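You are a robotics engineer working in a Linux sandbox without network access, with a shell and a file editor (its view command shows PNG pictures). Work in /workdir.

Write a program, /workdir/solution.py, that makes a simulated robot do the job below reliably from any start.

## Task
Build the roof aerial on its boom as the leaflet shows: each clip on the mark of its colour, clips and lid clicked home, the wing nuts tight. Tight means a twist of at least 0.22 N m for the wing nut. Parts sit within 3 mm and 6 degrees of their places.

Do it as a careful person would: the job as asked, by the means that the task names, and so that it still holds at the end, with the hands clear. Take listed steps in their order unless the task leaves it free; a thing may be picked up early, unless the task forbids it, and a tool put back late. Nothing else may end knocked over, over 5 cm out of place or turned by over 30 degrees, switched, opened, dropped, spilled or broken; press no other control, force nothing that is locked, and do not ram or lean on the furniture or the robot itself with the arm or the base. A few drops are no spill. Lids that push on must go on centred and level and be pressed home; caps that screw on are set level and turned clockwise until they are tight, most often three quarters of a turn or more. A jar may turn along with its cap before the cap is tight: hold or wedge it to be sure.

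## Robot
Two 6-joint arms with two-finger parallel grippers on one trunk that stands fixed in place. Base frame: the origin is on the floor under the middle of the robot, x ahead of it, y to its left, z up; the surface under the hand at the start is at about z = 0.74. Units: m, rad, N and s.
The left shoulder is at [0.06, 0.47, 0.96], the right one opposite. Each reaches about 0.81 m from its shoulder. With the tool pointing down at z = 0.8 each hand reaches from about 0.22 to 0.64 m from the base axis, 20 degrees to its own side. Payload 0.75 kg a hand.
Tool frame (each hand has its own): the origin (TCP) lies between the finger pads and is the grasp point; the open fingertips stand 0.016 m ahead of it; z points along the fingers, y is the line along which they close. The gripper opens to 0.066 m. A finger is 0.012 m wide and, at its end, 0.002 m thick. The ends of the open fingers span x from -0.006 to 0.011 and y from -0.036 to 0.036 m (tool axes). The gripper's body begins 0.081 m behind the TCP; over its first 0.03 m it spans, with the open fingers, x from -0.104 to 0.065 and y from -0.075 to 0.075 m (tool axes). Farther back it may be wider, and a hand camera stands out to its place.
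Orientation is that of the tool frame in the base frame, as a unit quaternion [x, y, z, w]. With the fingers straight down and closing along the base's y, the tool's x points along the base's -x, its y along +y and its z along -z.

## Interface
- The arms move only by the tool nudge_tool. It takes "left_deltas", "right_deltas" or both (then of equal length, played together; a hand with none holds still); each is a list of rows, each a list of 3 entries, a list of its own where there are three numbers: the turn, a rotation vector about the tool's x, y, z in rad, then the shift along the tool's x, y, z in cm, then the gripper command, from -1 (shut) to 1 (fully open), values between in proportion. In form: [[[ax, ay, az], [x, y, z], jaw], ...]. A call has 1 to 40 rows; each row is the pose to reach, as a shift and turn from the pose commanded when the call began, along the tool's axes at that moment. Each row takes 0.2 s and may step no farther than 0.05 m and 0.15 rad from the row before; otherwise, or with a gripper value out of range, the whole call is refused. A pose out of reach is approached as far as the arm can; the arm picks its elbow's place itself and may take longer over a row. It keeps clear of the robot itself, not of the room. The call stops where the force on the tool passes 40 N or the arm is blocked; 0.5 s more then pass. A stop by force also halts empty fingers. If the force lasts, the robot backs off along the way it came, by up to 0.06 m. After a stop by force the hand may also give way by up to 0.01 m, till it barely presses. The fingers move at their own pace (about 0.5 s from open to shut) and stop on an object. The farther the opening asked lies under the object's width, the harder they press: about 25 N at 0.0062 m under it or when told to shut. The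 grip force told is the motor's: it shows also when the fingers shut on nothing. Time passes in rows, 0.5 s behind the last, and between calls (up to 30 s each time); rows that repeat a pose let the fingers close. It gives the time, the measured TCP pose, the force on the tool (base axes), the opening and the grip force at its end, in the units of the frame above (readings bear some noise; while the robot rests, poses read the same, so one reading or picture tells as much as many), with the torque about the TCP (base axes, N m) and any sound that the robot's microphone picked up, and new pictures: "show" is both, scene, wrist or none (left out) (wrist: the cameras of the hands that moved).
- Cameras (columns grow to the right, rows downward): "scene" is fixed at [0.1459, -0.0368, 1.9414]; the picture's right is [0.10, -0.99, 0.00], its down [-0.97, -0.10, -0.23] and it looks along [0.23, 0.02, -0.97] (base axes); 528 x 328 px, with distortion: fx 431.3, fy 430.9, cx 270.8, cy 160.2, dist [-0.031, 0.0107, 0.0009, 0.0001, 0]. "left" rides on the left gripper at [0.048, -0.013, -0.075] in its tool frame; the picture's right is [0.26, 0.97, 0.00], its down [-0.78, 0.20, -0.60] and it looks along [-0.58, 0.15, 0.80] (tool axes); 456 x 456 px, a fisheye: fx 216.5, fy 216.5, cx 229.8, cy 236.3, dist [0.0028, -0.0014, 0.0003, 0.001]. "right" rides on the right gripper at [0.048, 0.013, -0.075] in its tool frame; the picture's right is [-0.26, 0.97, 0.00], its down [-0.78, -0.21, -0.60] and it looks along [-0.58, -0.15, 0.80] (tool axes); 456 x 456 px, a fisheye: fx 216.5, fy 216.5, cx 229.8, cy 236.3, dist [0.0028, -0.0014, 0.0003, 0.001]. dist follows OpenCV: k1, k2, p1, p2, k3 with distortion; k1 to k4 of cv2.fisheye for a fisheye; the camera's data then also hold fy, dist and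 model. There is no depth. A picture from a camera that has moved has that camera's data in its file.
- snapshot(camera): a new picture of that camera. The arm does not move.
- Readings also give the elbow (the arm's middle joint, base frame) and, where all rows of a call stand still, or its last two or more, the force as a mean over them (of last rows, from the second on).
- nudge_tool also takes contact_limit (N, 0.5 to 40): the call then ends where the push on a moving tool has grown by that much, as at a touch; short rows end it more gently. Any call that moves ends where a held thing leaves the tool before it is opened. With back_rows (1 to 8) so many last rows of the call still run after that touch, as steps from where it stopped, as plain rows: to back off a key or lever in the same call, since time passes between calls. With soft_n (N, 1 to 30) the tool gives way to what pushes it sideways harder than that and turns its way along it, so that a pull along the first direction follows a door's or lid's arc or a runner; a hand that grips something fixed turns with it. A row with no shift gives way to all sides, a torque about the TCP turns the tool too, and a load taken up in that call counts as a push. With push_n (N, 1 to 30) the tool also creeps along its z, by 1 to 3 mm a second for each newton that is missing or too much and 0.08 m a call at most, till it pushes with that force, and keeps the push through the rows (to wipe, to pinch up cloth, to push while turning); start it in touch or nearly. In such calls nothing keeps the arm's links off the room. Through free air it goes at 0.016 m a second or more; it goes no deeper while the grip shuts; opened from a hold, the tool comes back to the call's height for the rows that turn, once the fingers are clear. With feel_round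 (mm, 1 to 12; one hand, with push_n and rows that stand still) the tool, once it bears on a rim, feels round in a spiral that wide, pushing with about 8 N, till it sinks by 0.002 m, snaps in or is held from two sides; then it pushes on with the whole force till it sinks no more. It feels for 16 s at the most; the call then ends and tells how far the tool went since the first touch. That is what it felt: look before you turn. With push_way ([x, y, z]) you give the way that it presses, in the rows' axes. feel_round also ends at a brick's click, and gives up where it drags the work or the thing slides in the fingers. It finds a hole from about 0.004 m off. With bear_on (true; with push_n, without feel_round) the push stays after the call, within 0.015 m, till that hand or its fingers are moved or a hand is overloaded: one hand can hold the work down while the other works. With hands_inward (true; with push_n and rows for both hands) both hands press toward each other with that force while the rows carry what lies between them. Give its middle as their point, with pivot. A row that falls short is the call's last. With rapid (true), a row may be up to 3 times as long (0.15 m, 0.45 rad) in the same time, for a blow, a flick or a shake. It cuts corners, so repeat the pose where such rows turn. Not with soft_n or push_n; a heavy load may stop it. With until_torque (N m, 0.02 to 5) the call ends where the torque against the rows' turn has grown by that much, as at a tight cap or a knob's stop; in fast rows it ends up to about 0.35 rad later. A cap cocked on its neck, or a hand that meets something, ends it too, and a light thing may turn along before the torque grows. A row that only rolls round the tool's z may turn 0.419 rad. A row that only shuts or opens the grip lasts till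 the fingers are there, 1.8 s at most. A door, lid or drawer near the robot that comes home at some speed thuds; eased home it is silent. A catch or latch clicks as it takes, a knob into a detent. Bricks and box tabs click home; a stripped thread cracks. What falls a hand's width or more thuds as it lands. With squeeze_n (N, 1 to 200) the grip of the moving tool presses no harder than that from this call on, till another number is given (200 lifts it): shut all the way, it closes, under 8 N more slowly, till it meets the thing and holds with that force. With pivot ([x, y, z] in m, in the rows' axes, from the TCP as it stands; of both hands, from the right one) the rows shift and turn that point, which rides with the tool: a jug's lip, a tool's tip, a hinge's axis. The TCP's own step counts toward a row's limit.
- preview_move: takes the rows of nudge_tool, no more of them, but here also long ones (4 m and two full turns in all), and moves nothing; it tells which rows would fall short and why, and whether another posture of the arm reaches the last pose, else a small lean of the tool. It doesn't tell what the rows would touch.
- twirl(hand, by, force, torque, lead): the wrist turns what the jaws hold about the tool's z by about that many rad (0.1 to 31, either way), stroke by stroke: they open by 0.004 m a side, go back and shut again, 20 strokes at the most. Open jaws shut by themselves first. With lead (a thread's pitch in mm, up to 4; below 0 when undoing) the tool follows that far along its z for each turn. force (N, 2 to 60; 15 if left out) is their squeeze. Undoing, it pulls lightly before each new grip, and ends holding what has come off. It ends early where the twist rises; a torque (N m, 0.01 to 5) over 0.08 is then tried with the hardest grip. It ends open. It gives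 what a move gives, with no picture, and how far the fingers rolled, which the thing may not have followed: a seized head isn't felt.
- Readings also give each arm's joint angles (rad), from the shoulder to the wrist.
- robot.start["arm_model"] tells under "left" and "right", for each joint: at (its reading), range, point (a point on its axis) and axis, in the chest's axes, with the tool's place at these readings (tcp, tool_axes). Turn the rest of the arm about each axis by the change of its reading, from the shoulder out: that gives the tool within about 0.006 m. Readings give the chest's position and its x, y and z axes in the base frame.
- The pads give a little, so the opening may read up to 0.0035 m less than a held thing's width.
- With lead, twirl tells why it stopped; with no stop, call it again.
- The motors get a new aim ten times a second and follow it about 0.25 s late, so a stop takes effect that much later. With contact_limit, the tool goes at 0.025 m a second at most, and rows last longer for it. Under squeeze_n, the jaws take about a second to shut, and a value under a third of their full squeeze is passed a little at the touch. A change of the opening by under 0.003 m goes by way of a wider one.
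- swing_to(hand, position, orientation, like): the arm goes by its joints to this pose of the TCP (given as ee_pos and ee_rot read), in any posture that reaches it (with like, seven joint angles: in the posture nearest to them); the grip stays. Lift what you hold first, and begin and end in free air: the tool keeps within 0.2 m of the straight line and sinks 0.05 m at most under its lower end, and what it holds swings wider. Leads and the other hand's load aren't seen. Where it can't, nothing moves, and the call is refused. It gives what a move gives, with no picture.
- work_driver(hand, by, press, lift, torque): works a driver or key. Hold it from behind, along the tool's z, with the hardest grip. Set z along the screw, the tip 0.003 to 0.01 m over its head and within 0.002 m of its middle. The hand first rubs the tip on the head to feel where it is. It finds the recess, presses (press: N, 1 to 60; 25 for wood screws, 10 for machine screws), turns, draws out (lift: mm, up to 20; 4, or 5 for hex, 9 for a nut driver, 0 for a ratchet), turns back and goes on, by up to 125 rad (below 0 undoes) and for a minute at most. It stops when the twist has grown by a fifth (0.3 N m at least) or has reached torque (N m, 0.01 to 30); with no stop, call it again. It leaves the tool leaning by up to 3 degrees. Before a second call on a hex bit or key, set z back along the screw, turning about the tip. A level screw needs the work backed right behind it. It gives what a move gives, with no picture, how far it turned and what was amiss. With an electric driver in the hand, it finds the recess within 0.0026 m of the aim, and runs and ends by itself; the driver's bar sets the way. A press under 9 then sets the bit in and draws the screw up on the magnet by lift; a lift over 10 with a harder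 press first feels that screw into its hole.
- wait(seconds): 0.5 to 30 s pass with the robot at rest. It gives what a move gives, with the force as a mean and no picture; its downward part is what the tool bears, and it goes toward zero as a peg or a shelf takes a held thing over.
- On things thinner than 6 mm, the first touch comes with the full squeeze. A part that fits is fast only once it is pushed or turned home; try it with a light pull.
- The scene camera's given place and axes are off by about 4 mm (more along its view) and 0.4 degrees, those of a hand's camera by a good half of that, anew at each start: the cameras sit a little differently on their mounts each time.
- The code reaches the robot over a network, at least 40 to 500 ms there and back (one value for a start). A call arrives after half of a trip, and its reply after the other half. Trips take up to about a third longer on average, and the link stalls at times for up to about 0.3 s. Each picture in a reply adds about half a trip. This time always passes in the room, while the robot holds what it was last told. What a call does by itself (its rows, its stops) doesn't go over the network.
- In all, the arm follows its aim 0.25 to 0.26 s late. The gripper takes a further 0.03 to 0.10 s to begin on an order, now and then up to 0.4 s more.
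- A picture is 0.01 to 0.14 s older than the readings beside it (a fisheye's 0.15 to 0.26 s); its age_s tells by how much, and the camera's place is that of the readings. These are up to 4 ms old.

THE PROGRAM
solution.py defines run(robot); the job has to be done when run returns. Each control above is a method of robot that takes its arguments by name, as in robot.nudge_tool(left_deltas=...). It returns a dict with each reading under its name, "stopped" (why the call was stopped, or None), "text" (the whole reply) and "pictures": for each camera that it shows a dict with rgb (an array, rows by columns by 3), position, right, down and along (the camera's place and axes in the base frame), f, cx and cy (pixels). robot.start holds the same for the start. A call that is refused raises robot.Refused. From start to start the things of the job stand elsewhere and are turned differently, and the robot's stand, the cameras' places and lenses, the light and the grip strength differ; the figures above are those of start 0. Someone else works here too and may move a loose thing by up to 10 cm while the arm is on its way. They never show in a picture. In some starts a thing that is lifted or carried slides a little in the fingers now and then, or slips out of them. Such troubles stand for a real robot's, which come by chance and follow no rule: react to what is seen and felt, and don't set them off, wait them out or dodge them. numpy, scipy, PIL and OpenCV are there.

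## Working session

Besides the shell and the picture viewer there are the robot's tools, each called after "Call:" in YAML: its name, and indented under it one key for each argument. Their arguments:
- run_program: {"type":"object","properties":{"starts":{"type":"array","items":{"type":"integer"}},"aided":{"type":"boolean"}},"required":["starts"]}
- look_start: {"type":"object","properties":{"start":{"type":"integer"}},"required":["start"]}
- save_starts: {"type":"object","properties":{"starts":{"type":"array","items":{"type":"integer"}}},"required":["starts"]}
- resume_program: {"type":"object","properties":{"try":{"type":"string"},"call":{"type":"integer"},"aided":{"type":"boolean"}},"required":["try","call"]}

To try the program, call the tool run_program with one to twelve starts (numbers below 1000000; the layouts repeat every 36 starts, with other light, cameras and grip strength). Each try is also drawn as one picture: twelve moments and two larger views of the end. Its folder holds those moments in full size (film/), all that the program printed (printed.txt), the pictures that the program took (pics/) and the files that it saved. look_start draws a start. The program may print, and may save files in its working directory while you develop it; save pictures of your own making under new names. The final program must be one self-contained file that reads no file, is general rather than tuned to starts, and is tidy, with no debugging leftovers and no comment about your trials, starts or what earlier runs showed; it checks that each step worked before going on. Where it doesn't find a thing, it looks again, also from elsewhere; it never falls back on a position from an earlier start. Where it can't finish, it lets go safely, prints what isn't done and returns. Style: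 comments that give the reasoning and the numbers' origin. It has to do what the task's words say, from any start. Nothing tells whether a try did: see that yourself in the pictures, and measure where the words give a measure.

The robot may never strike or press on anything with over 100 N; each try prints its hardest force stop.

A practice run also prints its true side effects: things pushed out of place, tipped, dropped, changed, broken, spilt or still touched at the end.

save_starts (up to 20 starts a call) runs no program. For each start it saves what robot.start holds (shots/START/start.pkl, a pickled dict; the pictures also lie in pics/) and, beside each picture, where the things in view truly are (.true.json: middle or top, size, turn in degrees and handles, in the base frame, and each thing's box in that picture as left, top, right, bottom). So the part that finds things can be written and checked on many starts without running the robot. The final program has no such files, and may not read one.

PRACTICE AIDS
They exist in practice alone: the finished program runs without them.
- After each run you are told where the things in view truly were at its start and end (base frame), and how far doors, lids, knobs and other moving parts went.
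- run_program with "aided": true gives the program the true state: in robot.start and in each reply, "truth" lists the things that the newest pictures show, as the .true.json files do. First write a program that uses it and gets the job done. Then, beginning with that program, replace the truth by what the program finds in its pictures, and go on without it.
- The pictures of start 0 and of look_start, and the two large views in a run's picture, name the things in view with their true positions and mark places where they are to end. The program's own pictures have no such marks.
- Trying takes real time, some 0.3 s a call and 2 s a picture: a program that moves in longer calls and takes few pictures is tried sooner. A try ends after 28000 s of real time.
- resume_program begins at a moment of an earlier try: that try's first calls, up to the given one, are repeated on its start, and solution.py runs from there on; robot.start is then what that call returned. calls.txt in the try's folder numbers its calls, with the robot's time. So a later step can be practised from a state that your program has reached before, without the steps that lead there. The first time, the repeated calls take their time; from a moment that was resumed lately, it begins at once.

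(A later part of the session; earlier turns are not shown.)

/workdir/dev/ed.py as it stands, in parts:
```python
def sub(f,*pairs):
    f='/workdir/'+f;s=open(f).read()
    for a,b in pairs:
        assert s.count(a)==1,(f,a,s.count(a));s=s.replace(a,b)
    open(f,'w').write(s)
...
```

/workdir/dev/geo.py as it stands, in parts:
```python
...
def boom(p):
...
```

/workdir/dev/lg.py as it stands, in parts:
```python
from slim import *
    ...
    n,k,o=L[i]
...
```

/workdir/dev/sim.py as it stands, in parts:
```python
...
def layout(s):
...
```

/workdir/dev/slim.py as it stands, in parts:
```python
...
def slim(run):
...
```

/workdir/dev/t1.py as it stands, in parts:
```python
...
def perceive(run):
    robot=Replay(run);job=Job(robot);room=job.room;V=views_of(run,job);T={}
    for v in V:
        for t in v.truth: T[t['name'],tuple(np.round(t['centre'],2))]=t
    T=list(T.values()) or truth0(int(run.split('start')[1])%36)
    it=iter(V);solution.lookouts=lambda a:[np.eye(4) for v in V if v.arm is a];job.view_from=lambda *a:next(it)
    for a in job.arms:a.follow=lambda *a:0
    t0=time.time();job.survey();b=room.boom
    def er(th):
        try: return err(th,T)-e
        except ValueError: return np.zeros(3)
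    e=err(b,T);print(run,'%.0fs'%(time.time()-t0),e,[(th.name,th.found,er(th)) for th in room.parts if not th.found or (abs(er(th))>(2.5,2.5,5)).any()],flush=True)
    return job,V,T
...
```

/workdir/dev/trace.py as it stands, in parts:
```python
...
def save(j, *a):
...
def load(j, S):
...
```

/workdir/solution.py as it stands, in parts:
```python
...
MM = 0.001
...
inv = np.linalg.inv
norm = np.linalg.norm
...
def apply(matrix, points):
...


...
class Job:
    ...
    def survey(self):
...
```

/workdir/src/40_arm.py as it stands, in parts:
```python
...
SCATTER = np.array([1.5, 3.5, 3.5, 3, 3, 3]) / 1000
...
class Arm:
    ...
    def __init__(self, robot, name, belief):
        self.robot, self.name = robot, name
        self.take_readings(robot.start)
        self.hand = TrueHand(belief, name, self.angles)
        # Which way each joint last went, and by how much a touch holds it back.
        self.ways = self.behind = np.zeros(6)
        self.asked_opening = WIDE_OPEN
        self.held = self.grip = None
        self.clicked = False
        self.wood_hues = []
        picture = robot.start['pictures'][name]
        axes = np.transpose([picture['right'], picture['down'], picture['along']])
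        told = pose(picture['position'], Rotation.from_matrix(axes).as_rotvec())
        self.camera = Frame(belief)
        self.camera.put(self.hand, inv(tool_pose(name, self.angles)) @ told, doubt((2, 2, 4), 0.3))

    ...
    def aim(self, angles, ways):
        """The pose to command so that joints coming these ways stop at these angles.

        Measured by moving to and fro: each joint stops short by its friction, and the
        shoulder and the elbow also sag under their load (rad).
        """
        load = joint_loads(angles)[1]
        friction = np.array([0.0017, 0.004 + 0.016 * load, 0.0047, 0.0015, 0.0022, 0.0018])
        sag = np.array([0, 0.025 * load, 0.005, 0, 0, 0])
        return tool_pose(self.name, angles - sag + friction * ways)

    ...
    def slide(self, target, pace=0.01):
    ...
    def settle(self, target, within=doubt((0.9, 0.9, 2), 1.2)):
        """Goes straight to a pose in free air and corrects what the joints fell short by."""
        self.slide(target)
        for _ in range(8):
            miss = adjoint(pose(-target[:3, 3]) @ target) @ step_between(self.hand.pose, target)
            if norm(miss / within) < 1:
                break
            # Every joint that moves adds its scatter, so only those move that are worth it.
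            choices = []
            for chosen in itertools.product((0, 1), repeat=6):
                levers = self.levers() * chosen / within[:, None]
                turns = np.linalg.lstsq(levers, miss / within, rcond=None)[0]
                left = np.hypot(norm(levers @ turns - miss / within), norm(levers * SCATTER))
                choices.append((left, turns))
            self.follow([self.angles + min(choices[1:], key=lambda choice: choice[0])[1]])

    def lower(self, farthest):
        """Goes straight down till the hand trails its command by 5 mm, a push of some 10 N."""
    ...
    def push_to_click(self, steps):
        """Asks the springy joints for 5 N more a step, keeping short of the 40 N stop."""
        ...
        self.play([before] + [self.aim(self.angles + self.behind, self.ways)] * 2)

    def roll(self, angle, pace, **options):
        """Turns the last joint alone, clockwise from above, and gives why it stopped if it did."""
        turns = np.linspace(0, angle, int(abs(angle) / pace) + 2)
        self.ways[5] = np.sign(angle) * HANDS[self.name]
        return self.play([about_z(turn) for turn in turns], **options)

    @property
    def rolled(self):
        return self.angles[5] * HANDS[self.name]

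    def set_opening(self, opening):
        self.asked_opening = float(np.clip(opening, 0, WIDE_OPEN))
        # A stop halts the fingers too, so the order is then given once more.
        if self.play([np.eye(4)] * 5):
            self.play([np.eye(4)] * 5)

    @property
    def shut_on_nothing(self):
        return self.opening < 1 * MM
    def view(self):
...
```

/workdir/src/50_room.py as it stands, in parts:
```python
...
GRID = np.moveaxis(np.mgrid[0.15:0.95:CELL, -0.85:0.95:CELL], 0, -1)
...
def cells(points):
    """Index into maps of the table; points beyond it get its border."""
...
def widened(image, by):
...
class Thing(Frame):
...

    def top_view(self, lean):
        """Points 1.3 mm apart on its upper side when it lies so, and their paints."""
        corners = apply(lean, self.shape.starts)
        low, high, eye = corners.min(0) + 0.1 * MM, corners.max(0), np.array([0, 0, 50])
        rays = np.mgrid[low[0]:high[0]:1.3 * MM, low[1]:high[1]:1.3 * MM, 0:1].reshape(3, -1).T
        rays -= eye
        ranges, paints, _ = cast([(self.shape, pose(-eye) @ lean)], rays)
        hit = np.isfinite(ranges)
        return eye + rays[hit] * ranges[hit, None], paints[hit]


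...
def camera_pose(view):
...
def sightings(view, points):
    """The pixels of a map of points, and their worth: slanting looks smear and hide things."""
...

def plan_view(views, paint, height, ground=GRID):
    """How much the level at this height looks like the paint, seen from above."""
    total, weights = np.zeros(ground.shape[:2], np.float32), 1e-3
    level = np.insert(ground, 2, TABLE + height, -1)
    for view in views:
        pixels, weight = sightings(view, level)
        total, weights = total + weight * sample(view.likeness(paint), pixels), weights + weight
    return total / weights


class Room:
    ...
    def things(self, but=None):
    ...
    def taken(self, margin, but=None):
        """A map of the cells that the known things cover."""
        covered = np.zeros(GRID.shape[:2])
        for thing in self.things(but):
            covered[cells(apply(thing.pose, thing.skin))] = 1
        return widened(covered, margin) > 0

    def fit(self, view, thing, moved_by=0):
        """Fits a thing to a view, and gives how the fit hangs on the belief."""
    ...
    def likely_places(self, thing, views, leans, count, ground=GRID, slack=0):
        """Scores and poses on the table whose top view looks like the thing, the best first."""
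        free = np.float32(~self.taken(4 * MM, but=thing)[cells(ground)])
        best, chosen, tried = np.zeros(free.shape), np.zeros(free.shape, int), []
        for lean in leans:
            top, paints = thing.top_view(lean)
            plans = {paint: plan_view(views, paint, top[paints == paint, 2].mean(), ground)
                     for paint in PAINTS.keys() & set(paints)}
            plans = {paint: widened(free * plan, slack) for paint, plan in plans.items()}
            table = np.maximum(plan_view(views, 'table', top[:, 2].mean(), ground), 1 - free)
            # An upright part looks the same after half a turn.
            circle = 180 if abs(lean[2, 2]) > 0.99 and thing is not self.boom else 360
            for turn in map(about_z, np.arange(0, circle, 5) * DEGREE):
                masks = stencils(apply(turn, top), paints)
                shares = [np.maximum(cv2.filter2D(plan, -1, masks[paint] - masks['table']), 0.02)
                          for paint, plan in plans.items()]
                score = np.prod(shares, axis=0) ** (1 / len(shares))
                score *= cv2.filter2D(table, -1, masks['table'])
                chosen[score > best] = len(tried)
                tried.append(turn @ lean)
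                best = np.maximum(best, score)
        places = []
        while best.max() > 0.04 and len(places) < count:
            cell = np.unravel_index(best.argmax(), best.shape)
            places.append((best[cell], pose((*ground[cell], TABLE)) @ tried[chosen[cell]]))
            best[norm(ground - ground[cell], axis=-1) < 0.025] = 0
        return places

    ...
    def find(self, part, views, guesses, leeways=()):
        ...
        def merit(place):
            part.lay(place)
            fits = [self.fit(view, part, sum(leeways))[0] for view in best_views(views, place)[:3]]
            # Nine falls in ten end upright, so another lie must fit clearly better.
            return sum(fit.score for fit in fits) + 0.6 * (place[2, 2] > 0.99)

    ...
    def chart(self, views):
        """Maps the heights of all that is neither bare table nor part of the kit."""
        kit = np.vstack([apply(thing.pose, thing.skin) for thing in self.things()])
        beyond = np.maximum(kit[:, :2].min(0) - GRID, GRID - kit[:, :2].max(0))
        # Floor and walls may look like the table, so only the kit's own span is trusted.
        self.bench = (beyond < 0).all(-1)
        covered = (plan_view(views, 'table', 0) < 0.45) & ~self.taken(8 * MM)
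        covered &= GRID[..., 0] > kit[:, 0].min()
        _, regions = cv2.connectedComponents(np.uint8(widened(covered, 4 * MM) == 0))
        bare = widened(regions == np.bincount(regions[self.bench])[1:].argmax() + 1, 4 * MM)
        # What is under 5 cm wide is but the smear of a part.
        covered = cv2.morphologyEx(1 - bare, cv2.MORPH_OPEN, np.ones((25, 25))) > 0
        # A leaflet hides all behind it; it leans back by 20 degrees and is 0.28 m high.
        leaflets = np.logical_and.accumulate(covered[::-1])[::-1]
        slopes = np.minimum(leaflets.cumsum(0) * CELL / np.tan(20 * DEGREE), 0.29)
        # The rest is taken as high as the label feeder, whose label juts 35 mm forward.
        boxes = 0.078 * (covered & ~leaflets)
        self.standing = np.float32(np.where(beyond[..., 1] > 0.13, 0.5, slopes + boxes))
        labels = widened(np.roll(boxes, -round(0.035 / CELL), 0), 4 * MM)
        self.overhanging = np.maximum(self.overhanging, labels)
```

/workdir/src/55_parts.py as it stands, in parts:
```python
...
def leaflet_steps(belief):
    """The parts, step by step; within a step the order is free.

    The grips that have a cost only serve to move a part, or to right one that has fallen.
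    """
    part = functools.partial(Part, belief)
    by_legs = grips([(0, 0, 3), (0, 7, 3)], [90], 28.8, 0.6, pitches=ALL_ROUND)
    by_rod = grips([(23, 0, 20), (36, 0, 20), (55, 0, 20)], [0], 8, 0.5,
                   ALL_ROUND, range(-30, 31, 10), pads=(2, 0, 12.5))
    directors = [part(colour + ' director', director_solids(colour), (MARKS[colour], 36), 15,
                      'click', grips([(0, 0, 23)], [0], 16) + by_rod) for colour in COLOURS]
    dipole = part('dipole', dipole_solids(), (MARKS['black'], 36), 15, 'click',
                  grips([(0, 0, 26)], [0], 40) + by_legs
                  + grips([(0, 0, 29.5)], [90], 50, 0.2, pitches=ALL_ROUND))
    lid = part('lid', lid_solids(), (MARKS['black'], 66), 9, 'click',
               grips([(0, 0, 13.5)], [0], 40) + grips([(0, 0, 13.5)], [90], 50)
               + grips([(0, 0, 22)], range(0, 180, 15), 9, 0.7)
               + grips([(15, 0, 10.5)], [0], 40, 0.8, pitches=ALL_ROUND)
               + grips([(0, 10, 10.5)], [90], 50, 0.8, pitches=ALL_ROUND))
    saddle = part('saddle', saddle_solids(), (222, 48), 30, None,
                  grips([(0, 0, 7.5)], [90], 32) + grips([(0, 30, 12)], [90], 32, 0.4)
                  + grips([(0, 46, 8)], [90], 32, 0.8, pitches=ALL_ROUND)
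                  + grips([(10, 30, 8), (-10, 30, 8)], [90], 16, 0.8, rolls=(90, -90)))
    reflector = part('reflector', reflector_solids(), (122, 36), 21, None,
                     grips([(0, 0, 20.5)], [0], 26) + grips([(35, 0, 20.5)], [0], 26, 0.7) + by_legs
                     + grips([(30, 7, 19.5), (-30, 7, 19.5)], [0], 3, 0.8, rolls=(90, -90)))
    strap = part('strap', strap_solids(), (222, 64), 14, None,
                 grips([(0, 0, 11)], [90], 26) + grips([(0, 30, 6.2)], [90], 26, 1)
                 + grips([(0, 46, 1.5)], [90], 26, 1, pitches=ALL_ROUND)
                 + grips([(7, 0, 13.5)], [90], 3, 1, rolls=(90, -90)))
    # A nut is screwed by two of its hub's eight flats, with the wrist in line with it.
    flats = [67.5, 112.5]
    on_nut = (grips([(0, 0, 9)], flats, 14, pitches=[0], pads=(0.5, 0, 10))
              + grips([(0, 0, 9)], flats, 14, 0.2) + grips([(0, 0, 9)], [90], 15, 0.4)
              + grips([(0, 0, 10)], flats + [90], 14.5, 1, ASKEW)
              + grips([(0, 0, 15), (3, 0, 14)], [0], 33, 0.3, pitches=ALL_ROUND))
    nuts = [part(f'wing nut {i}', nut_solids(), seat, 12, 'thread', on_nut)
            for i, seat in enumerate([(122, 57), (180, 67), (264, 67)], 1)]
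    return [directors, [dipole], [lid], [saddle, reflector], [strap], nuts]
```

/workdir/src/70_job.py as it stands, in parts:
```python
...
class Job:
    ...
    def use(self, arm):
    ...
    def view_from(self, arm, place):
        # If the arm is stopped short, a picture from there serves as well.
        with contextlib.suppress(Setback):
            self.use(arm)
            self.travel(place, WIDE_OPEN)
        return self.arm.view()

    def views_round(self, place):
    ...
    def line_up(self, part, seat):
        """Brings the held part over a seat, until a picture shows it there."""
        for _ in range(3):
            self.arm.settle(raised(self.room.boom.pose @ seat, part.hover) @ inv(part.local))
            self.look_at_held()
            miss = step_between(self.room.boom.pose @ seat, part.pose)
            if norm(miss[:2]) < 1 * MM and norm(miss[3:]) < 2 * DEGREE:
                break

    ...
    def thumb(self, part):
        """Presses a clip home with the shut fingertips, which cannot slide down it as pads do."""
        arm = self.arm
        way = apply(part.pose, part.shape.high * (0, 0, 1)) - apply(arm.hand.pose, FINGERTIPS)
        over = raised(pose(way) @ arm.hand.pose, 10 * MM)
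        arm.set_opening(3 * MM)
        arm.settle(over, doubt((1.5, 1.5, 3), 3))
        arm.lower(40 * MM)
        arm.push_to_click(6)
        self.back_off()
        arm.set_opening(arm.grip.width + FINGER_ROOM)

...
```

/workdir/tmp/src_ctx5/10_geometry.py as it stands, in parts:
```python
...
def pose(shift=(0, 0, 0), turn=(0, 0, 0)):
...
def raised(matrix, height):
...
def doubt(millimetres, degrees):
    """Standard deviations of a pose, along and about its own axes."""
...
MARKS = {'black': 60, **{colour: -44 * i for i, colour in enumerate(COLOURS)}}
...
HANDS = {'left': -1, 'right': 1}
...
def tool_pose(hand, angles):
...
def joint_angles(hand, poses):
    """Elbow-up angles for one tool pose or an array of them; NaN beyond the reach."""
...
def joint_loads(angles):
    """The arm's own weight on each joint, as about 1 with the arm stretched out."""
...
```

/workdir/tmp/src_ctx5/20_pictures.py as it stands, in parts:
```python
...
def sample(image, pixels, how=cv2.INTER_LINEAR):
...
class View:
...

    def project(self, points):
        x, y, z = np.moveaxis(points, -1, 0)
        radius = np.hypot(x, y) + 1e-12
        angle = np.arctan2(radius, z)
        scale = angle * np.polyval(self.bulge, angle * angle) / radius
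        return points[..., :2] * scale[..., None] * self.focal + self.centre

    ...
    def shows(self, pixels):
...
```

View /workdir/tmp/a.png

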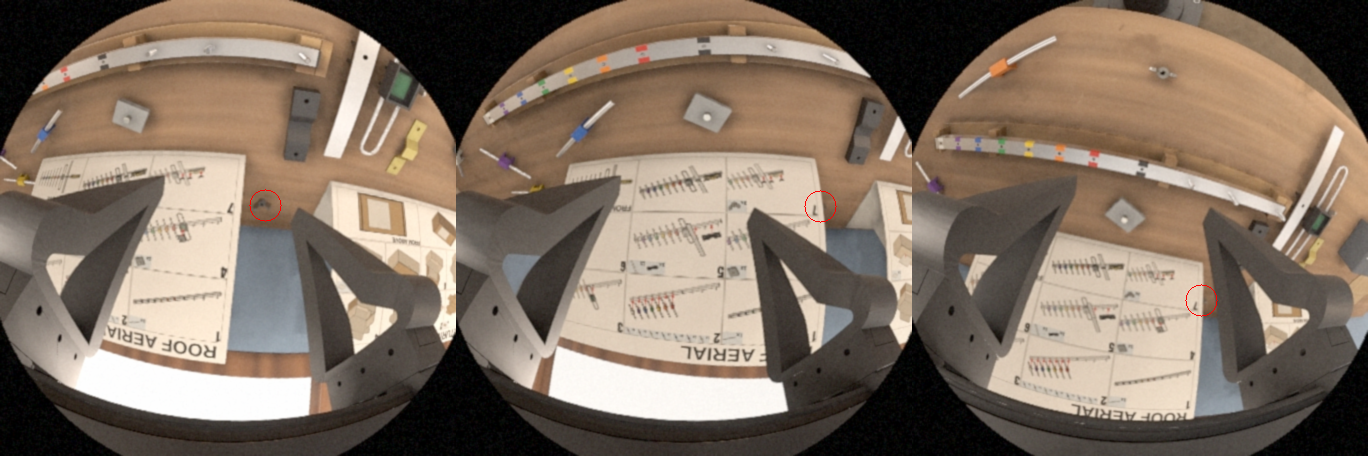

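```bash
cd /workdir/dev && cat > t10.py <<'E'
from t1 import *
def show(job,V):
    room=job.room;t=plan_view(V,'table',0);im=np.dstack([t*200]*3);im2=im.copy()
    im2[...,2]=np.where(room.standing>0,120+room.standing*400,im2[...,2]);im2[...,1]=np.where(room.taken(0),255,im2[...,1]);im2[...,0]=np.where(room.bench,255,im2[...,0])
    return np.clip(np.vstack([im[::-1,::-1],im2[::-1,::-1]]),0,255).astype(np.uint8)
if __name__=='__main__':
    job,V,T=perceive('025_start59');im=show(job,V)
    r,c=cells(np.array([.756,.319,0]))
    for k in (0,400): cv2.circle(im,(899-int(c),399-int(r)+k),12,(0,255,255),1)
    cv2.imwrite('../tmp/a.png',im)
E
python3 t10.py >/dev/null & python3 - <<'E'
import sys;sys.argv=['x']
from sim import *
for s in range(36):
    T=[t for t in layout(s) if 'size' in t];b=[t for t in T if 'boom' in t['name']]
    K=[t for t in T if any(w in t['name'] for w in('director','dipole','nut','saddle','strap','reflector'))]
    print(s,len(K),b and b[0]['centre'][:2],[(t['name'].split()[-2:][int('director' not in t['name'])][:4],*np.round(t['centre'][:2],2).tolist()) for t in K if t['centre'][0]>.69],end=' | ')
E
wait
```

```text
0 15 [0.485, 0.06] [('nut', 0.71, 0.36)] | 1 15 [0.435, 0.01] [] | 2 15 [0.535, 0.11] [('stra', 0.72, 0.38), ('yell', 0.73, -0.32)] | 3 15 [0.435, 0.01] [] | 4 15 [0.485, 0.01] [('blue', 0.7, -0.31)] | 5 15 [0.435, 0.06] [] | 6 15 [0.485, 0.06] [] | 7 15 [0.485, -0.04] [('gree', 0.7, -0.48)] | 8 15 [0.485, -0.04] [('gree', 0.71, -0.36)] | 9 15 [0.485, 0.06] [('yell', 0.72, -0.22)] | 10 15 [0.435, 0.01] [('blue', 0.7, -0.41)] | 11 15 [0.485, 0.11] [('blue', 0.74, -0.31)] | 12 15 [0.485, 0.06] [] | 13 15 [0.485, 0.06] [('blue', 0.69, -0.41)] | 14 15 [0.535, 0.01] [('refl', 0.71, 0.3)] | 15 15 [0.435, 0.01] [] | 16 15 [] [] | 17 15 [0.485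, 0.06] [] | 18 15 [0.535, 0.11] [('yell', 0.76, -0.28)] | 19 14 [0.435, 0.01] [('yell', 0.73, -0.43)] | 20 14 [0.485, 0.11] [('blue', 0.73, -0.28)] | 21 15 [0.485, 0.06] [('whit', 0.71, -0.27)] | 22 15 [0.435, 0.01] [] | 23 15 [] [('yell', 0.69, -0.26), ('nut', 0.76, 0.32)] | 24 15 [0.485, 0.06] [('blue', 0.72, -0.38)] | 25 15 [0.485, 0.06] [] | 26 14 [0.435, -0.04] [] | 27 15 [0.535, 0.06] [('purp', 0.76, -0.45)] | 28 15 [0.435, 0.06] [] | 29 15 [0.485, 0.06] [('yell', 0.73, -0.31)] | 30 15 [0.485, 0.06] [('sadd', 0.71, 0.36), ('yell', 0.71, -0.18), ('whit', 0.72, -0.27)] | 31 15 [0.485, 0.11] [] | 32 15 [0.535, 0.01] [('yell', 0.75, -0.29)] | 33 15 [0.485, 0.11] [] | 34 15 [0.435, 0.06] [] | 35 15 [0.485, 0.06] [('blue', 0.76, -0.33)] | 
```

View /workdir/tmp/a.png

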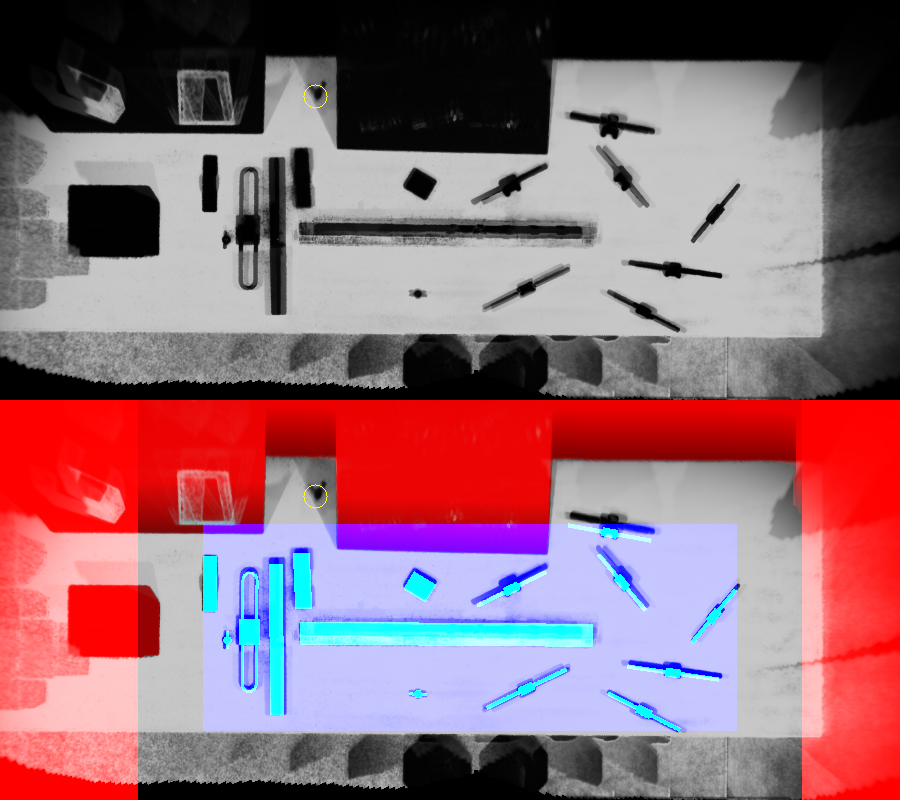

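```bash
cd /workdir/dev && python3 - <<'E'
from ed import *
sub('src/40_arm.py',
("""        self.ways = self.behind = np.zeros(6)
        self.asked""","""        self.ways, self.behind = np.zeros((2, 6))
        self.asked"""),
("""                self.ways = self.behind = np.zeros(6)""","""                self.ways, self.behind = np.zeros((2, 6))"""))
sub('src/20_pictures.py',("""    def project(self, points):""","""    def past(self, points):
        \"\"\"1 for the pixels that look past a cloud of points, else 0.\"\"\"
        pixels, free = self.project(points), np.ones(self.rgb.shape[:2], np.float32)
        free[tuple(pixels[self.shows(pixels), ::-1].astype(int).T)] = 0
        return cv2.erode(free, np.ones((7, 7)))

    def project(self, points):"""))
sub('src/50_room.py',
("""def plan_view(views, paint, height, ground=GRID):
    \"\"\"How much the level at this height looks like the paint, seen from above.\"\"\"""",
"""def plan_view(views, paint, height, ground=GRID, masks=None):
    \"\"\"How much the level at this height looks like the paint, seen from above.\"\"\""""),
("""        pixels, weight = sightings(view, level)
""","""        pixels, weight = sightings(view, level)
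        if masks:
            weight *= sample(masks[view], pixels)
"""),
("""        best, chosen, tried = np.zeros(free.shape), np.zeros(free.shape, int), []
""","""        known = np.vstack([np.zeros((0, 3))] + [other.surface for other in self.things(but=thing)])
        looks_like = functools.partial(plan_view, views, ground=ground, masks={
            view: view.past(apply(inv(camera_pose(view)), known)) for view in views})
        best, chosen, tried = np.zeros(free.shape), np.zeros(free.shape, int), []
"""),
("plan_view(views, paint, top[paints == paint, 2].mean(), ground)","looks_like(paint, top[paints == paint, 2].mean())"),
("plan_view(views, 'table', top[:, 2].mean(), ground)","looks_like('table', top[:, 2].mean())"),
("""        places = []
        while""","""        best[widened(self.standing, 10 * MM)[cells(ground)] > 0] = 0
        places = []
        while"""),
("covered[cells(apply(thing.pose, thing.skin))] = 1","covered[cells(thing.surface)] = 1"),
("np.vstack([apply(thing.pose, thing.skin) for thing in self.things()])","np.vstack([thing.surface for thing in self.things()])"),
("""    def top_view(self, lean):""","""    @property
    def surface(self):
        return apply(self.pose, self.skin)

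    def top_view(self, lean):"""),
("""            return sum(fit.score for fit in fits) + 0.6""","""            return sum(fit.support + fit.contrast / 2 for fit in fits) + 0.6"""))
sub('dev/t1.py',("""    t0=time.time();job.survey();b=room.boom
""","""    S=collections.defaultdict(list);ob=room.observe;lp=room.likely_places;H={}
    def observe(v,ths,*a):
        r=ob(v,ths,*a)
        for t,f in r.items():S[t].append((f.support,f.contrast))
        return r
    def likely(t,*a):
        r=lp(t,*a);H[t]=[s for s,_ in r];return r
    room.observe=observe;room.likely_places=likely
    t0=time.time();job.survey();b=room.boom
    pickle.dump({t.name:(S[t][-4:],H[t],t.found) for t in room.parts},open('/workdir/tmp/sv_%s.pk'%run,'wb'))
"""),("(2.5,2.5,5)","(6,6,6)"))
E
./mk.sh trace; mkdir -p ../tmp/simcopy; cp ../solution.py ../tmp/simcopy/; rm -f ../tmp/sv_*; ls -d ../runs/02[45]_* ../runs/019_* | xargs -n1 basename | grep -v 024_start57 | sort -r > ../tmp/list; (cat ../tmp/list | SOL=/workdir/tmp/simcopy xargs -P2 -n1 python3 t1.py > ../tmp/t1.out 2>&1 &) ; cat > r1.py <<'E'
"""reversal at the first lowering step against lateral shift and success"""
from slim import *
import numpy as np,glob,re
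R=[]
for run in [f.split('/')[-2] for f in glob.glob('/workdir/runs/02[4-9]*/log.pkl') if '024_start54' not in f]:
    L=slim(run);name=''
    for l in open(f'/workdir/runs/{run}/trace.txt'):
        m=re.match(r'(\d+) == t\d+ (.*) (left|right) tilt (\d+)',l)
        if m:name,h,tilt=m[2],m[3],int(m[4]);k=0
        m=re.match(r'(\d+)\s+press (\w+)',l)
        if m and 'nut' not in name:
            i=int(m[1]);i-=L[i][0]=='snapshot';k+=1
            while L[i][0]!='snapshot':i-=1
            P=np.array([L[j][2][h+'_ee_pos'] for j in (i-1,i+1,i+2)])*1e3;cmd=np.linalg.norm(L[i+1][1][h+'_deltas'][-1][1])*10
            if k<4:R.append((cmd,np.linalg.norm((P[1]-P[0])[:2]),np.linalg.norm((P[2]-P[0])[:2]),m[2]=='True',name in('saddle','strap','reflector'),tilt))
R=np.array(R)
for lo,hi in((0,4.5),(4.5,12),(12,99)):
  for st in (0,1):
    S=R[(R[:,0]>lo)&(R[:,0]<=hi)&(R[:,4]==st)];print(lo,hi,'studs' if st else 'clips',len(S),'shift1 %.2f shift2 %.2f ok %.2f'%tuple(S[:,1:4].mean(0)))
E
python3 r1.py
```

```text
0 4.5 clips 41 shift1 0.72 shift2 0.86 ok 0.95
0 4.5 studs 23 shift1 0.69 shift2 0.78 ok 0.83
4.5 12 clips 29 shift1 1.06 shift2 1.13 ok 0.90
4.5 12 studs 8 shift1 1.25 shift2 1.16 ok 0.75
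12 99 clips 50 shift1 1.25 shift2 1.16 ok 0.86
12 99 studs 18 shift1 1.05 shift2 1.17 ok 0.56
```

```bash
cd /workdir && f(){ sed -e 's/  */ /g' -e 's/look //' -e 's/part //' | cut -c1-150; }; grep -B3 "fingers missed" runs/025_start48/trace.txt | f; (cd dev; python3 lg.py 025_48 153 163); awk '$1>=362 && $1<=385' runs/025_start38/trace.txt | f | tail -6;  awk '$1>=482 && $1<=505' runs/025_start38/trace.txt | f | tail -5; grep -h -B3 thumb runs/025*/trace.txt | f
```

```text
152 free w24.0 boom 0.95 0.92 0.58 true [ 0. -132. 50.] -89.0/0 err [-0. -0. -0.5] -1/0 off [0. 0. 0.1]
152 == t349 blue director right tilt 10 w8 firm 0 slide 0 cost 2.1 table [ 598. -290.] lean 0
155 free w16.1 boom 0.00 0.98 0.65 true [ 147. -336. 13.] 21.0/0 err [-1.7 -0.2 0.3] -1/0 
166 !!! move the fingers missed it
153 4 rz0.00 [0. 0. 0.] j16 -> [484.1 -69.5 850.3] q6 -2.37 w16.1 [6 5 0] [-0.03, 0.06, 0.02]  
154 37 rz-1.91 [139.4 190.9  38.7] j16 -> [ 613.1 -260.1  801.2] q6 1.60 w16.1 [ 8  3 -1] [-0.04, 0.1, 0.0]  
155 snap
156 4 rz0.00 [-0.9 -5.2 32.1] j16 -> [ 618.6 -259.   791.7] q6 1.59 w16.1 [-7 -2  1] [-0.05, 0.04, 0.02]  
157 4 rz0.01 [ 0.1 -0.3 19.5] j16 -> [ 621.  -257.6  771.7] q6 1.60 w16.1 [-7 -2  1] [-0.03, 0.1, 0.02]  
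158 2 rz-0.00 [ 0.  1. -0.] j16 -> [ 622.1 -256.7  771. ] q6 1.60 w16.1 [-6 -2  1] [-0.05, 0.04, 0.01]  
159 3 rz-0.01 [-0.1 -1.7 -0. ] j16 -> [ 622.1 -256.5  770.8] q6 1.59 w16.1 [-5 -1  1] [0.03, -0.1, 0.01]  
160 2 rz0.00 [-0. -1. -0.] j16 -> [ 621.9 -256.7  770.5] q6 1.59 w16.1 [1 1 1] [-0.06, 0.04, -0.05]  
161 3 rz0.01 [-0.  0.  0.] j16 -> [ 621.6 -256.9  769.8] q6 1.59 w16.1 [1 0 1] [-0.06, 0.05, 0.05]  
162 3 rz-0.00 [  1.2  13.  -29.2] j16 -> [ 623.3 -257.1  779.4] q6 1.59 w16.1 [ 2  0 -2] [0.02, -0.08, -0.05]  
163 3 rz0.00 [ -1.3 -16.8  31. ] j16 -> [ 620.2 -258.3  773.1] q6 1.59 w16.1 [1 0 2] [0.01, -0.01, 0.02]  
362 free w23.8 boom 0.92 0.92 0.46 true [-136. -144. 13.] -15.0/0 err [-0.5 0.6 0.9] -1/0 
362 == t826 orange director left tilt 20 w16 firm 1 slide 0 cost 1.0 seat
366 free w23.9 boom 0.97 0.95 0.52 true [-136. -144. 13.] -15.0/0 err [-0.5 -0.2 0.9] 0/0 
371 held w14.8 boom 0.96 0.93 0.44 true [-135. -145. 51.] -15.0/0 err [-1.1 -0.7 0.2] -0/1 
373 held w14.8 boom 0.98 0.93 0.42 true [ -1. -46. 83.] 90.0/1 err [ 1. -0.2 -0.4] 0/0 off [ 2.3 33.1 0.4]
383 held w14.8 boom 0.96 0.89 0.39 true [ 1. -43. 66.] 90.0/1 err [ 0.4 -0.4 -1.4] -0/0 off [ 1.6 15.1 0.3]
492 held w39.0 boom 0.98 0.87 0.44 true [ 2. 58. 79.] 90.0/0 err [-0.4 -0.7 3.3] -0/0 off [ 3. 28.3 0.3]
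497 held w39.0 boom 0.98 0.86 0.45 true [ 0. 61. 67.] 90.0/1 err [ 0.1 -0.3 2.3] -0/0 off [ 0.6 15.3 0.3]
501 held w39.0 boom 0.96 0.86 0.44 true [ 3. 59. 66.] 90.0/1 err [ 0.2 -0. 2.2] -0/1 off [ 3.7 14.2 1.2]
501 press False click False Fz [-2.0, 8.0, 12.4, 9.3] [ 3.7 14.2 1.2]
503 held w39.0 boom 0.97 0.89 0.45 true [ 2. 61. 70.] 90.0/1 err [-0.1 -0.4 1.3] -0/1 off [ 2.1 17.3 0.5]
194 held w14.8 boom 0.92 0.93 0.51 true [ 0. -176. 50.] 90.0/3 err [ 0.5 0.2 -1.1] -0/0 off [ 0.6 -0.6 0.6]
194 press True click False Fz [17.2, 20.9, 18.0, 30.6, 17.2] [ 0.6 -0.6 0.6]
203 * snap 
207 thumb True [-2.0, -2.1, 0.6, 0.8, 1.8, 4.7, 12.6]
--
438 held w38.8 boom 0.95 0.81 0.41 true [ 0. 60. 80.] -90.0/1 err [ 0.5 -0.3 -0.6] 0/1 off [0.7 0.9 0.7]
438 press True click False Fz [11.1, 18.4, 21.9, 24.5, 12.5] [0.7 0.9 0.7]
449 * snap 
452 thumb True [-2.3, -0.1, 0.3, 1.6, 1.0, 5.8, 7.8]
```

```bash
cd /workdir/dev && python3 lg.py 025_48 164 168; grep -h -A2 "w8 firm" ../runs/02[45]*/trace.txt | grep held | awk '{print $4}' | tr '\n' ' '; cat ../tmp/t1.out | cut -c1-250
```

```text
164 3 rz-0.00 [ 0.1  2.3 -0. ] j16 -> [ 620.  -257.9  768.3] q6 1.59 w16.1 [-6 -3  2] [-0.03, -0.03, 0.01]  
165 3 rz-0.00 [  1.3  14.6 -30.5] j16 -> [ 623.8 -256.7  777. ] q6 1.59 w16.1 [ 4  2 -2] [-0.04, -0.01, 0.0]  
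166 4 rz0.00 [0. 0. 0.] j0 -> [ 625.2 -255.6  782. ] q6 1.59 w0.0 [ 5  1 -2] [-0.04, 0.11, -0.02]  
167 2 rz-0.00 [ 0.1 -8.8 13.7] j0 -> [ 624.5 -256.3  781.2] q6 1.60 w0.0 [3 0 0] [0.04, 0.02, -0.01]  
168 4 rz0.00 [0. 0. 0.] j16 -> [ 622.8 -256.4  778.6] q6 1.60 w16.1 [1 1 0] [-0.05, 0.06, -0.03]  
w6.6 w6.3 w6.6 w6.5 w6.2 w6.3 w6.4 w6.5 w6.5 w6.3 w6.6 w6.3 w6.3 w6.6 w6.6 w6.6 w6.5 w6.4 
```

```bash
cd /workdir/dev && cat > f1.py <<'E'
from rp import *
import glob
D=[]
for k,run in enumerate(sorted(f.split('/')[-2] for f in glob.glob('/workdir/runs/02[4-9]*/log.pkl') if '024_start54' not in f and 'start59' not in f)):
    L=slim(run)
    for h in HANDS:
        q=lambda o:np.delete(o[h+'_joint angles'],2)
        prev=q(L[0][2]);C=tool_pose(h,prev);cp=prev
        for i,(n,kw,o) in enumerate(L):
            if h+'_deltas' in kw:
                r=kw[h+'_deltas'][-1];C=C@pose(np.array(r[1])/100,r[0]);m=q(o)
                if o['stopped']:break
                c=joint_angles(h,C);D.append(np.r_[k,h=='right',i,len(kw[h+'_deltas']),m,m-c,m-prev,c-cp,o[h+'_contact_force'][2]]);prev,cp=m,c
    print(k,run,end='; ')
np.save('../tmp/fr.npy',np.array(D))
E
SOL=/workdir/tmp/simcopy python3 f1.py; cat > f2.py <<'E'
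from rp import *
import matplotlib;matplotlib.use('Agg');import matplotlib.pyplot as P
D=np.load('../tmp/fr.npy');q,off,dm,dc=D[:,4:10],D[:,10:16]*1e3,D[:,16:22]*1e3,D[:,22:28]*1e3;ld=np.array([joint_loads(a) for a in q])
f,A=P.subplots(4,6,figsize=(15,8),sharex=True,sharey=True)
for k,a in enumerate(A.ravel()):
    for s,c in((1,'b'),(-1,'r')):
        m=(D[:,0]==k//2)&(D[:,1]==k%2)&(dm[:,1]*s>3)&(abs(D[:,28])<5);sm=m&(abs(dm[:,1])<20)
        a.plot(ld[m,1],off[m,1],c+'.',ms=2);a.plot(ld[sm,1],off[sm,1],c+'x',ms=3);x=np.array([.2,1]);a.plot(x,25*x-s*(4+16*x),'k',lw=.5)
    a.set_ylim(-20,55)
P.tight_layout();P.savefig('../tmp/a.png',dpi=85)
E
SOL=/workdir/tmp/simcopy python3 f2.py
```

```text
0 024_start37; 1 024_start41; 2 024_start44; 3 024_start46; 4 024_start51; 5 024_start52; 6 025_start38; 7 025_start40; 8 025_start47; 9 025_start48; 10 025_start53; 11 025_start54; Traceback (most recent call last):
  File "/workdir/dev/f2.py", line 2, in <module>
    import matplotlib;matplotlib.use('Agg');import matplotlib.pyplot as P
    ^^^^^^^^^^^^^^^^^
ModuleNotFoundError: No module named 'matplotlib'
```

View /workdir/tmp/a.png

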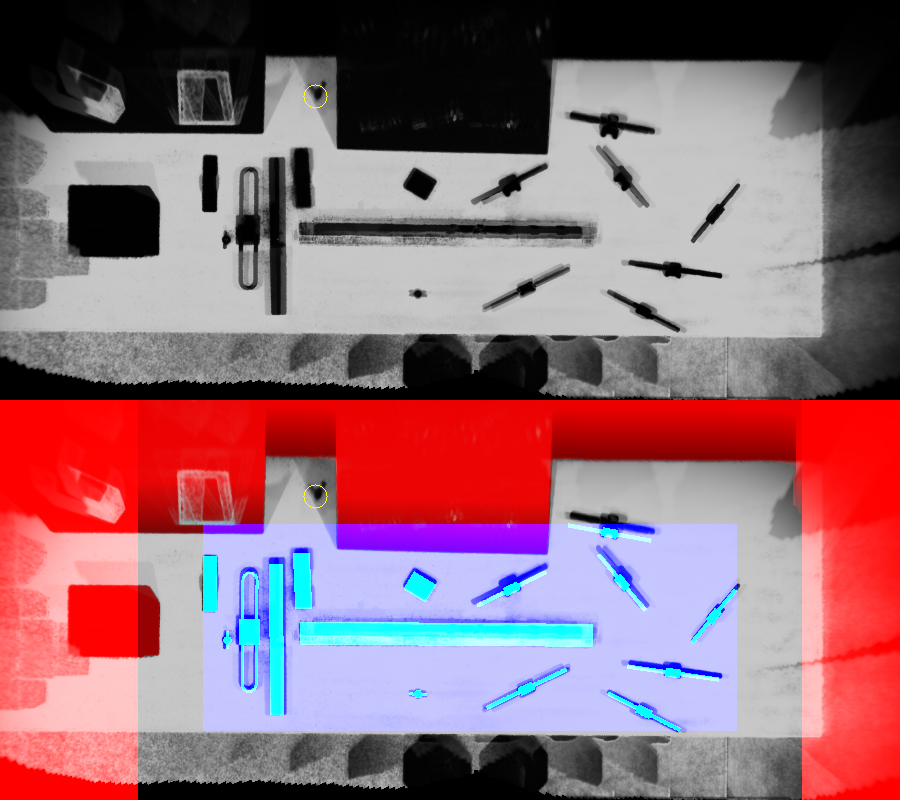

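```bash
cd /workdir/dev; cat > f2.py <<'E'
from rp import *
D=np.load('../tmp/fr.npy');D=D[np.isfinite(D).all(1)];q,off,dm,dc=D[:,4:10],D[:,10:16]*1e3,D[:,16:22]*1e3,D[:,22:28]*1e3;ld=np.array([joint_loads(a) for a in q])
np.set_printoptions(precision=2)
for j,fr in((1,4+16*ld[:,1]),(2,4.7+0*ld[:,1])):
    for h in (0,1):
        O=[]
        for k in range(12):
            m=(D[:,0]==k)&(D[:,1]==h)&(abs(dm[:,j])>3)&(abs(D[:,28])<5)&(dm[:,j]*dc[:,j]>0);s=np.sign(dm[m,j])
            A=np.c_[s*0+1,ld[m,j],-s*fr[m]];x=np.linalg.lstsq(A,off[m,j],rcond=None)[0];O.append((x[2],(A@x-off[m,j]).std()))
        print(j,h,'scale',np.array(O)[:,0],'sd %.1f'%np.array(O)[:,1].mean())
j=1
for lo,hi in((.3,.5),(.5,.65),(.65,.8),(.8,.9),(.9,1),(1,1.1),(1.1,1.3)):
    o=[]
    for s in (1,-1):
      for a,b in((3,15),(15,1e9)):
        m=(ld[:,1]>lo)&(ld[:,1]<hi)&(dm[:,j]*s>a)&(dm[:,j]*s<b)&(abs(D[:,28])<5)&(dm[:,j]*dc[:,j]>0);r=off[m,j]-(25*ld[m,1]-s*(4+16*ld[m,1]));o.append('%4d %5.1f±%.1f'%(m.sum(),r.mean(),r.std()) if m.any() else '-')
    print(lo,hi,' | '.join(o))
E
SOL=/workdir/tmp/simcopy python3 f2.py; cut -c1-250 ../tmp/t1.out
```

```text
1 0 scale [1.04 0.98 0.84 1.09 0.99 0.82 1.02 0.95 0.91 1.01 1.03 1.03] sd 8.0
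1 1 scale [0.98 1.05 1.01 0.99 1.04 0.97 0.98 1.11 1.04 0.93 1.08 1.  ] sd 6.7
2 0 scale [1.43 0.93 1.16 1.27 0.86 1.27 1.09 0.53 1.42 1.21 1.26 0.97] sd 7.4
2 1 scale [0.72 0.8  1.13 1.36 1.35 0.95 0.6  1.39 1.09 0.73 0.98 1.13] sd 7.9
0.3 0.5 - |   22 -10.6±5.4 | - |   89  -4.9±6.1
0.5 0.65    8  -6.5±5.8 |   86 -10.0±7.0 |    7  -3.6±4.8 |   42  -7.4±10.5
0.65 0.8   21 -11.8±5.5 |  118 -11.4±5.4 |   17  -6.5±5.7 |  134  -9.9±10.8
0.8 0.9  107 -13.7±3.5 |  151 -13.5±5.4 |   21 -10.6±3.6 |  163 -13.3±12.4
0.9 1  183 -14.3±4.5 |  123 -12.8±5.4 |   63 -11.4±4.3 |  157 -15.7±14.0
1 1.1  303 -13.5±4.3 |  229 -12.9±5.8 |  131 -11.9±4.7 |  212 -15.6±12.9
1.1 1.3  253 -11.0±6.2 |  319 -11.1±6.9 |  111 -10.5±7.6 |  210 -11.8±10.7
```

```bash
cd /workdir/dev && cat > f2.py <<'E'
from rp import *
D=np.load('../tmp/fr.npy');D=D[np.isfinite(D).all(1)];q,off,dm,dc=D[:,4:10],D[:,10:16]*1e3,D[:,16:22]*1e3,D[:,22:28]*1e3;ld=np.array([joint_loads(a) for a in q])
np.set_printoptions(precision=1)
fr=4+16*ld[:,1];s=np.sign(dc[:,1]);want=abs(dc[:,1])-2*fr;rev=(D[:,3]==3)&(want>0)&(want<14)&(abs(D[:,28])<5)&(abs(np.roll(D[:,28],1))<5);over=dm[:,1]*s-want
for lo,hi in((.6,.85),(.85,.95),(.95,1.05),(1.05,1.15),(1.15,1.4)):
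    print(lo,hi,*['| %s %3d %5.1f±%.1f next %.1f'%(w,m.sum(),over[m].mean(),over[m].std(),np.roll(dm[:,1]-dc[:,1],-1)[m&(abs(np.roll(dc[:,1],-1))<15)].mean()*w) for w in(1,-1) for m in[rev&(ld[:,1]>lo)&(ld[:,1]<hi)&(s==w)]])
for h in(0,1):
    print([ '%d:%.0f±%.0f'%(m.sum(),over[m].mean(),over[m].std()) for k in range(12) for m in[rev&(D[:,0]==k)&(D[:,1]==h)] if m.any()])
m=(D[:,0]==9)&(D[:,1]==1)&(D[:,2]>154)&(D[:,2]<168)
print(np.c_[D[m,2],ld[m,1],dc[m,1:3],dm[m,1:3],off[m,1:3]])
E
SOL=/workdir/tmp/simcopy python3 f2.py; cut -c1-250 ../tmp/t1.out
```

```text
0.6 0.85 | 1   9   7.5±14.2 next -1.3 | -1  26   5.4±12.9 next 1.8
0.85 0.95 | 1  43   1.8±10.1 next -0.1 | -1  33  -0.4±3.2 next 1.8
0.95 1.05 | 1  91   0.7±5.7 next 0.7 | -1  82   0.1±3.6 next 1.6
1.05 1.15 | 1  77   2.7±8.5 next 1.1 | -1  72   2.1±5.1 next 3.5
1.15 1.4 | 1  45   4.5±9.9 next 1.5 | -1  58   1.7±5.8 next 4.5
['20:2±7', '52:2±6', '13:3±5', '17:-3±4', '42:1±4', '10:8±13', '30:-1±9', '22:2±4', '46:3±10', '38:1±7', '26:-3±3', '28:2±9']
['24:6±9', '13:2±10', '13:3±9', '8:2±4', '18:-0±4', '16:3±4', '13:2±5', '16:0±5', '9:5±11', '27:5±8', '11:-2±3', '27:2±5']
[[156.    1.1  71.  -28.9  35.  -35.   -5.7   3. ]
 [157.    1.2  40.4 -12.1  44.  -15.   -2.2   0. ]
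 [158.    1.2  -0.    0.    5.   -9.    2.8  -9. ]
 [159.    1.2   0.   -0.    0.    0.    2.8  -9. ]
 [160.    1.2   0.   -0.    0.    2.    2.8  -7. ]
 [161.    1.2   0.    0.    2.    1.    4.8  -6. ]
 [162.    1.2 -51.   -0.9 -20.    4.   35.9  -1.1]
 [163.    1.2  55.6   0.9   6.   10.  -13.7   8. ]
 [164.    1.2  -0.   -0.   12.   -7.   -1.7   1. ]
 [165.    1.2 -54.    0.7 -12.   -5.   40.3  -4.7]
 [166.    1.2   0.    0.   -9.    0.   31.3  -4.7]
 [167.    1.2  22.3   5.2   0.    4.    9.   -5.9]]
```

```bash
cd /workdir/dev && python3 - <<'E'
from ed import *
sub('src/40_arm.py',
("0.004 + 0.016 * load","0.006 + 0.012 * load"),
("""        self.slide(target)
        for _ in range(8):
""","""        self.slide(target)
        came = self.ways
        for _ in range(8):
"""),
("""            # Every joint that moves adds its scatter, so only those move that are worth it.
""","""            # Every joint that moves adds its scatter, twice over if it turns back, so only
            # those move that are worth it.
"""),
("""                left = np.hypot(norm(levers @ turns - miss / within), norm(levers * SCATTER))
""","""                scatter = norm(levers * SCATTER * np.sqrt(1 + (turns * came < 0)))
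                left = np.hypot(norm(levers @ turns - miss / within), scatter)
"""))
sub('src/55_parts.py',("(MARKS[colour], 36), 15,","(MARKS[colour], 36), 16,"),("(MARKS['black'], 36), 15,","(MARKS['black'], 36), 16,"),("66), 9,","66), 10,"),("(222, 48), 30","(222, 48), 31"),("(122, 36), 21","(122, 36), 22"),("(222, 64), 14","(222, 64), 15"),("seat, 12, 'thread'","seat, 13, 'thread'"))
sub('src/70_job.py',
("""            self.arm.settle(raised(self.room.boom.pose @ seat, part.hover) @ inv(part.local))
""","""            self.arm.settle(raised(self.room.boom.pose @ seat, part.hover) @ inv(part.local),
                            doubt((0.9, 0.9, 3), 1.2))
"""),
("""        arm.settle(over, doubt((1.5, 1.5, 3), 3))
        arm.lower(40 * MM)
        arm.push_to_click(6)
""","""        with contextlib.suppress(Setback):
            arm.settle(over, doubt((1.5, 1.5, 3), 3))
            arm.lower(40 * MM)
            arm.push_to_click(6)
"""))
E
sleep 420; cut -c1-200 ../tmp/t1.out | sed 's/np.True_, array//g'
```

```text
025_start59 88s [-4.8 -4.3 -0.5] [('wing nut 3', np.False_, array([-73.2, 175.3, -28.5]))]
025_start54 88s [-4.6 -3.7 -0.3] []
025_start53 89s [-11.5  -1.6   0.1] []
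025_start48 89s [-5.  -5.7 -0.4] []
025_start47 91s [-4.1 -4.1 -0.1] []
025_start40 93s [-13.    1.7   0.2] [('wing nut 3', ([-0.7, -6.4, -0.1]))]
025_start38 91s [-8.3  2.2  0.2] []
024_start54 92s [-4.9 -2.6 -0.2] []
024_start52 93s [-5.8 -6.3 -0.8] [('blue director', ([-8.1,  0.1,  0.9])), ('saddle', ([7.6, 1.1, 0.4])), ('strap', ([ 7. , -1.3, -0.2]))]
024_start51 90s [-5.2 -2.1 -0.2] []
```

```bash
cd /workdir/dev && ls ../tmp/truth*; python3 - <<'E'
from slim import *
import numpy as np
for run,s in (('024_start52',16),('025_start59',23),('025_start53',17),('025_start48',12)):
    T={}
    for n,k,o in slim(run)[:36]:
        if o.get('pictures'):
            for t in o.get('truth',[]):
                if 'centre' in t: T[t['name'],tuple(np.round(t['centre'],2))]=t
    pickle.dump(list(T.values()),open(f'../tmp/truth{s}.pk','wb'));print(s,len(T),[(t['name'],t['centre']) for t in T.values() if 'leaf' in t['name'] or 'boom' in t['name']])
E
sleep 500; tail -n +11 ../tmp/t1.out | cut -c1-200  | sed 's/np.True_, array//g'
```

```text
../tmp/truth0.pk
../tmp/truth1.pk
../tmp/truth10.pk
../tmp/truth11.pk
../tmp/truth2.pk
../tmp/truth3.pk
../tmp/truth4.pk
../tmp/truth5.pk
../tmp/truth6.pk
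../tmp/truth7.pk
../tmp/truth8.pk
../tmp/truth9.pk
16 21 [('aerial boom', [0.435, 0.01, 0.792]), ('leaflet', [0.694, 0.012, 0.882]), ('leaflet', [0.709, 0.59, 0.882])]
23 19 [('aerial boom', [0.485, 0.06, 0.792]), ('leaflet', [0.726, 0.069, 0.882])]
17 18 [('aerial boom', [0.485, 0.06, 0.792])]
12 17 [('aerial boom', [0.485, 0.06, 0.792])]
024_start46 89s [-5.3  1.9  0. ] []
024_start44 91s [-3.6  4.4  0.4] []
024_start41 93s [-11.5   0.7   0.1] []
024_start37 92s [-1.9  4.   0.6] []
019_start47 74s [-2.3 -4.4 -0.2] []
019_start46 74s [-5.2  1.6 -0. ] []
019_start45 87s [-10.8  -0.8  -0.1] []
019_start44 89s [-0.7  2.7  0.2] []
019_start43 96s [-4.3 -4.9 -0.7] [('green director', ([-6.6, -1.7,  0.2])), ('strap', ([ 7. , -2.7, -0.5]))]
019_start42 96s [-2.6 -1.6 -0.2] []
```

```bash
cd /workdir/dev && sleep 200; tail -n +21 ../tmp/t1.out | cut -c1-200  | sed 's/np.True_, array//g'; python3 - <<'E'
import pickle,glob,numpy as np,collections
R=collections.defaultdict(list)
for f in glob.glob('../tmp/sv_*.pk'):
    for n,(S,H,found) in pickle.load(open(f,'rb')).items():
        if found:
            S=np.array(S);sc=np.sort(S.sum(1))[::-1];R[n.rstrip(' 123')].append((sc[0],sc[1],sc[:2].sum(),np.sort(S[:,1])[-2],H[0]))
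for n,v in R.items(): print('%-16s'%n,len(v),'min',np.min(v,0).round(2),'med',np.median(v,0).round(2))
E
```

```text
019_start41 98s [-12.6   2.2   0.2] []
019_start40 100s [-14.4   3.    0.2] []
019_start39 97s [-12.9   2.7   0.4] []
019_start38 97s [-9.8  1.8  0.2] []
red director     24 min [1.51 1.33 2.84 0.5  0.61] med [1.62 1.52 3.12 0.64 0.74]
orange director  24 min [1.43 1.34 2.83 0.47 0.49] med [1.57 1.47 3.03 0.56 0.69]
yellow director  24 min [1.39 1.33 2.73 0.45 0.42] med [1.6  1.52 3.12 0.6  0.67]
green director   24 min [1.51 1.41 2.93 0.54 0.57] med [1.62 1.56 3.17 0.64 0.76]
blue director    24 min [1.33 1.26 2.59 0.44 0.36] med [1.59 1.49 3.08 0.62 0.68]
purple director  24 min [1.48 1.3  2.77 0.55 0.62] med [1.66 1.58 3.23 0.67 0.77]
white director   24 min [1.38 1.28 2.66 0.39 0.48] med [1.52 1.43 2.97 0.51 0.81]
dipole           24 min [1.29 1.21 2.49 0.45 0.51] med [1.41 1.37 2.78 0.55 0.64]
lid              24 min [1.29 1.25 2.55 0.39 0.74] med [1.43 1.35 2.78 0.47 0.86]
saddle           24 min [1.3  1.18 2.54 0.39 0.65] med [1.39 1.33 2.69 0.46 0.81]
reflector        24 min [1.51 1.46 2.97 0.53 0.59] med [1.72 1.64 3.35 0.67 0.76]
strap            24 min [1.45 1.44 2.89 0.45 0.6 ] med [1.57 1.54 3.11 0.57 0.8 ]
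wing nut         71 min [1.11 1.1  2.22 0.18 0.36] med [1.52 1.41 2.93 0.49 0.69]
```

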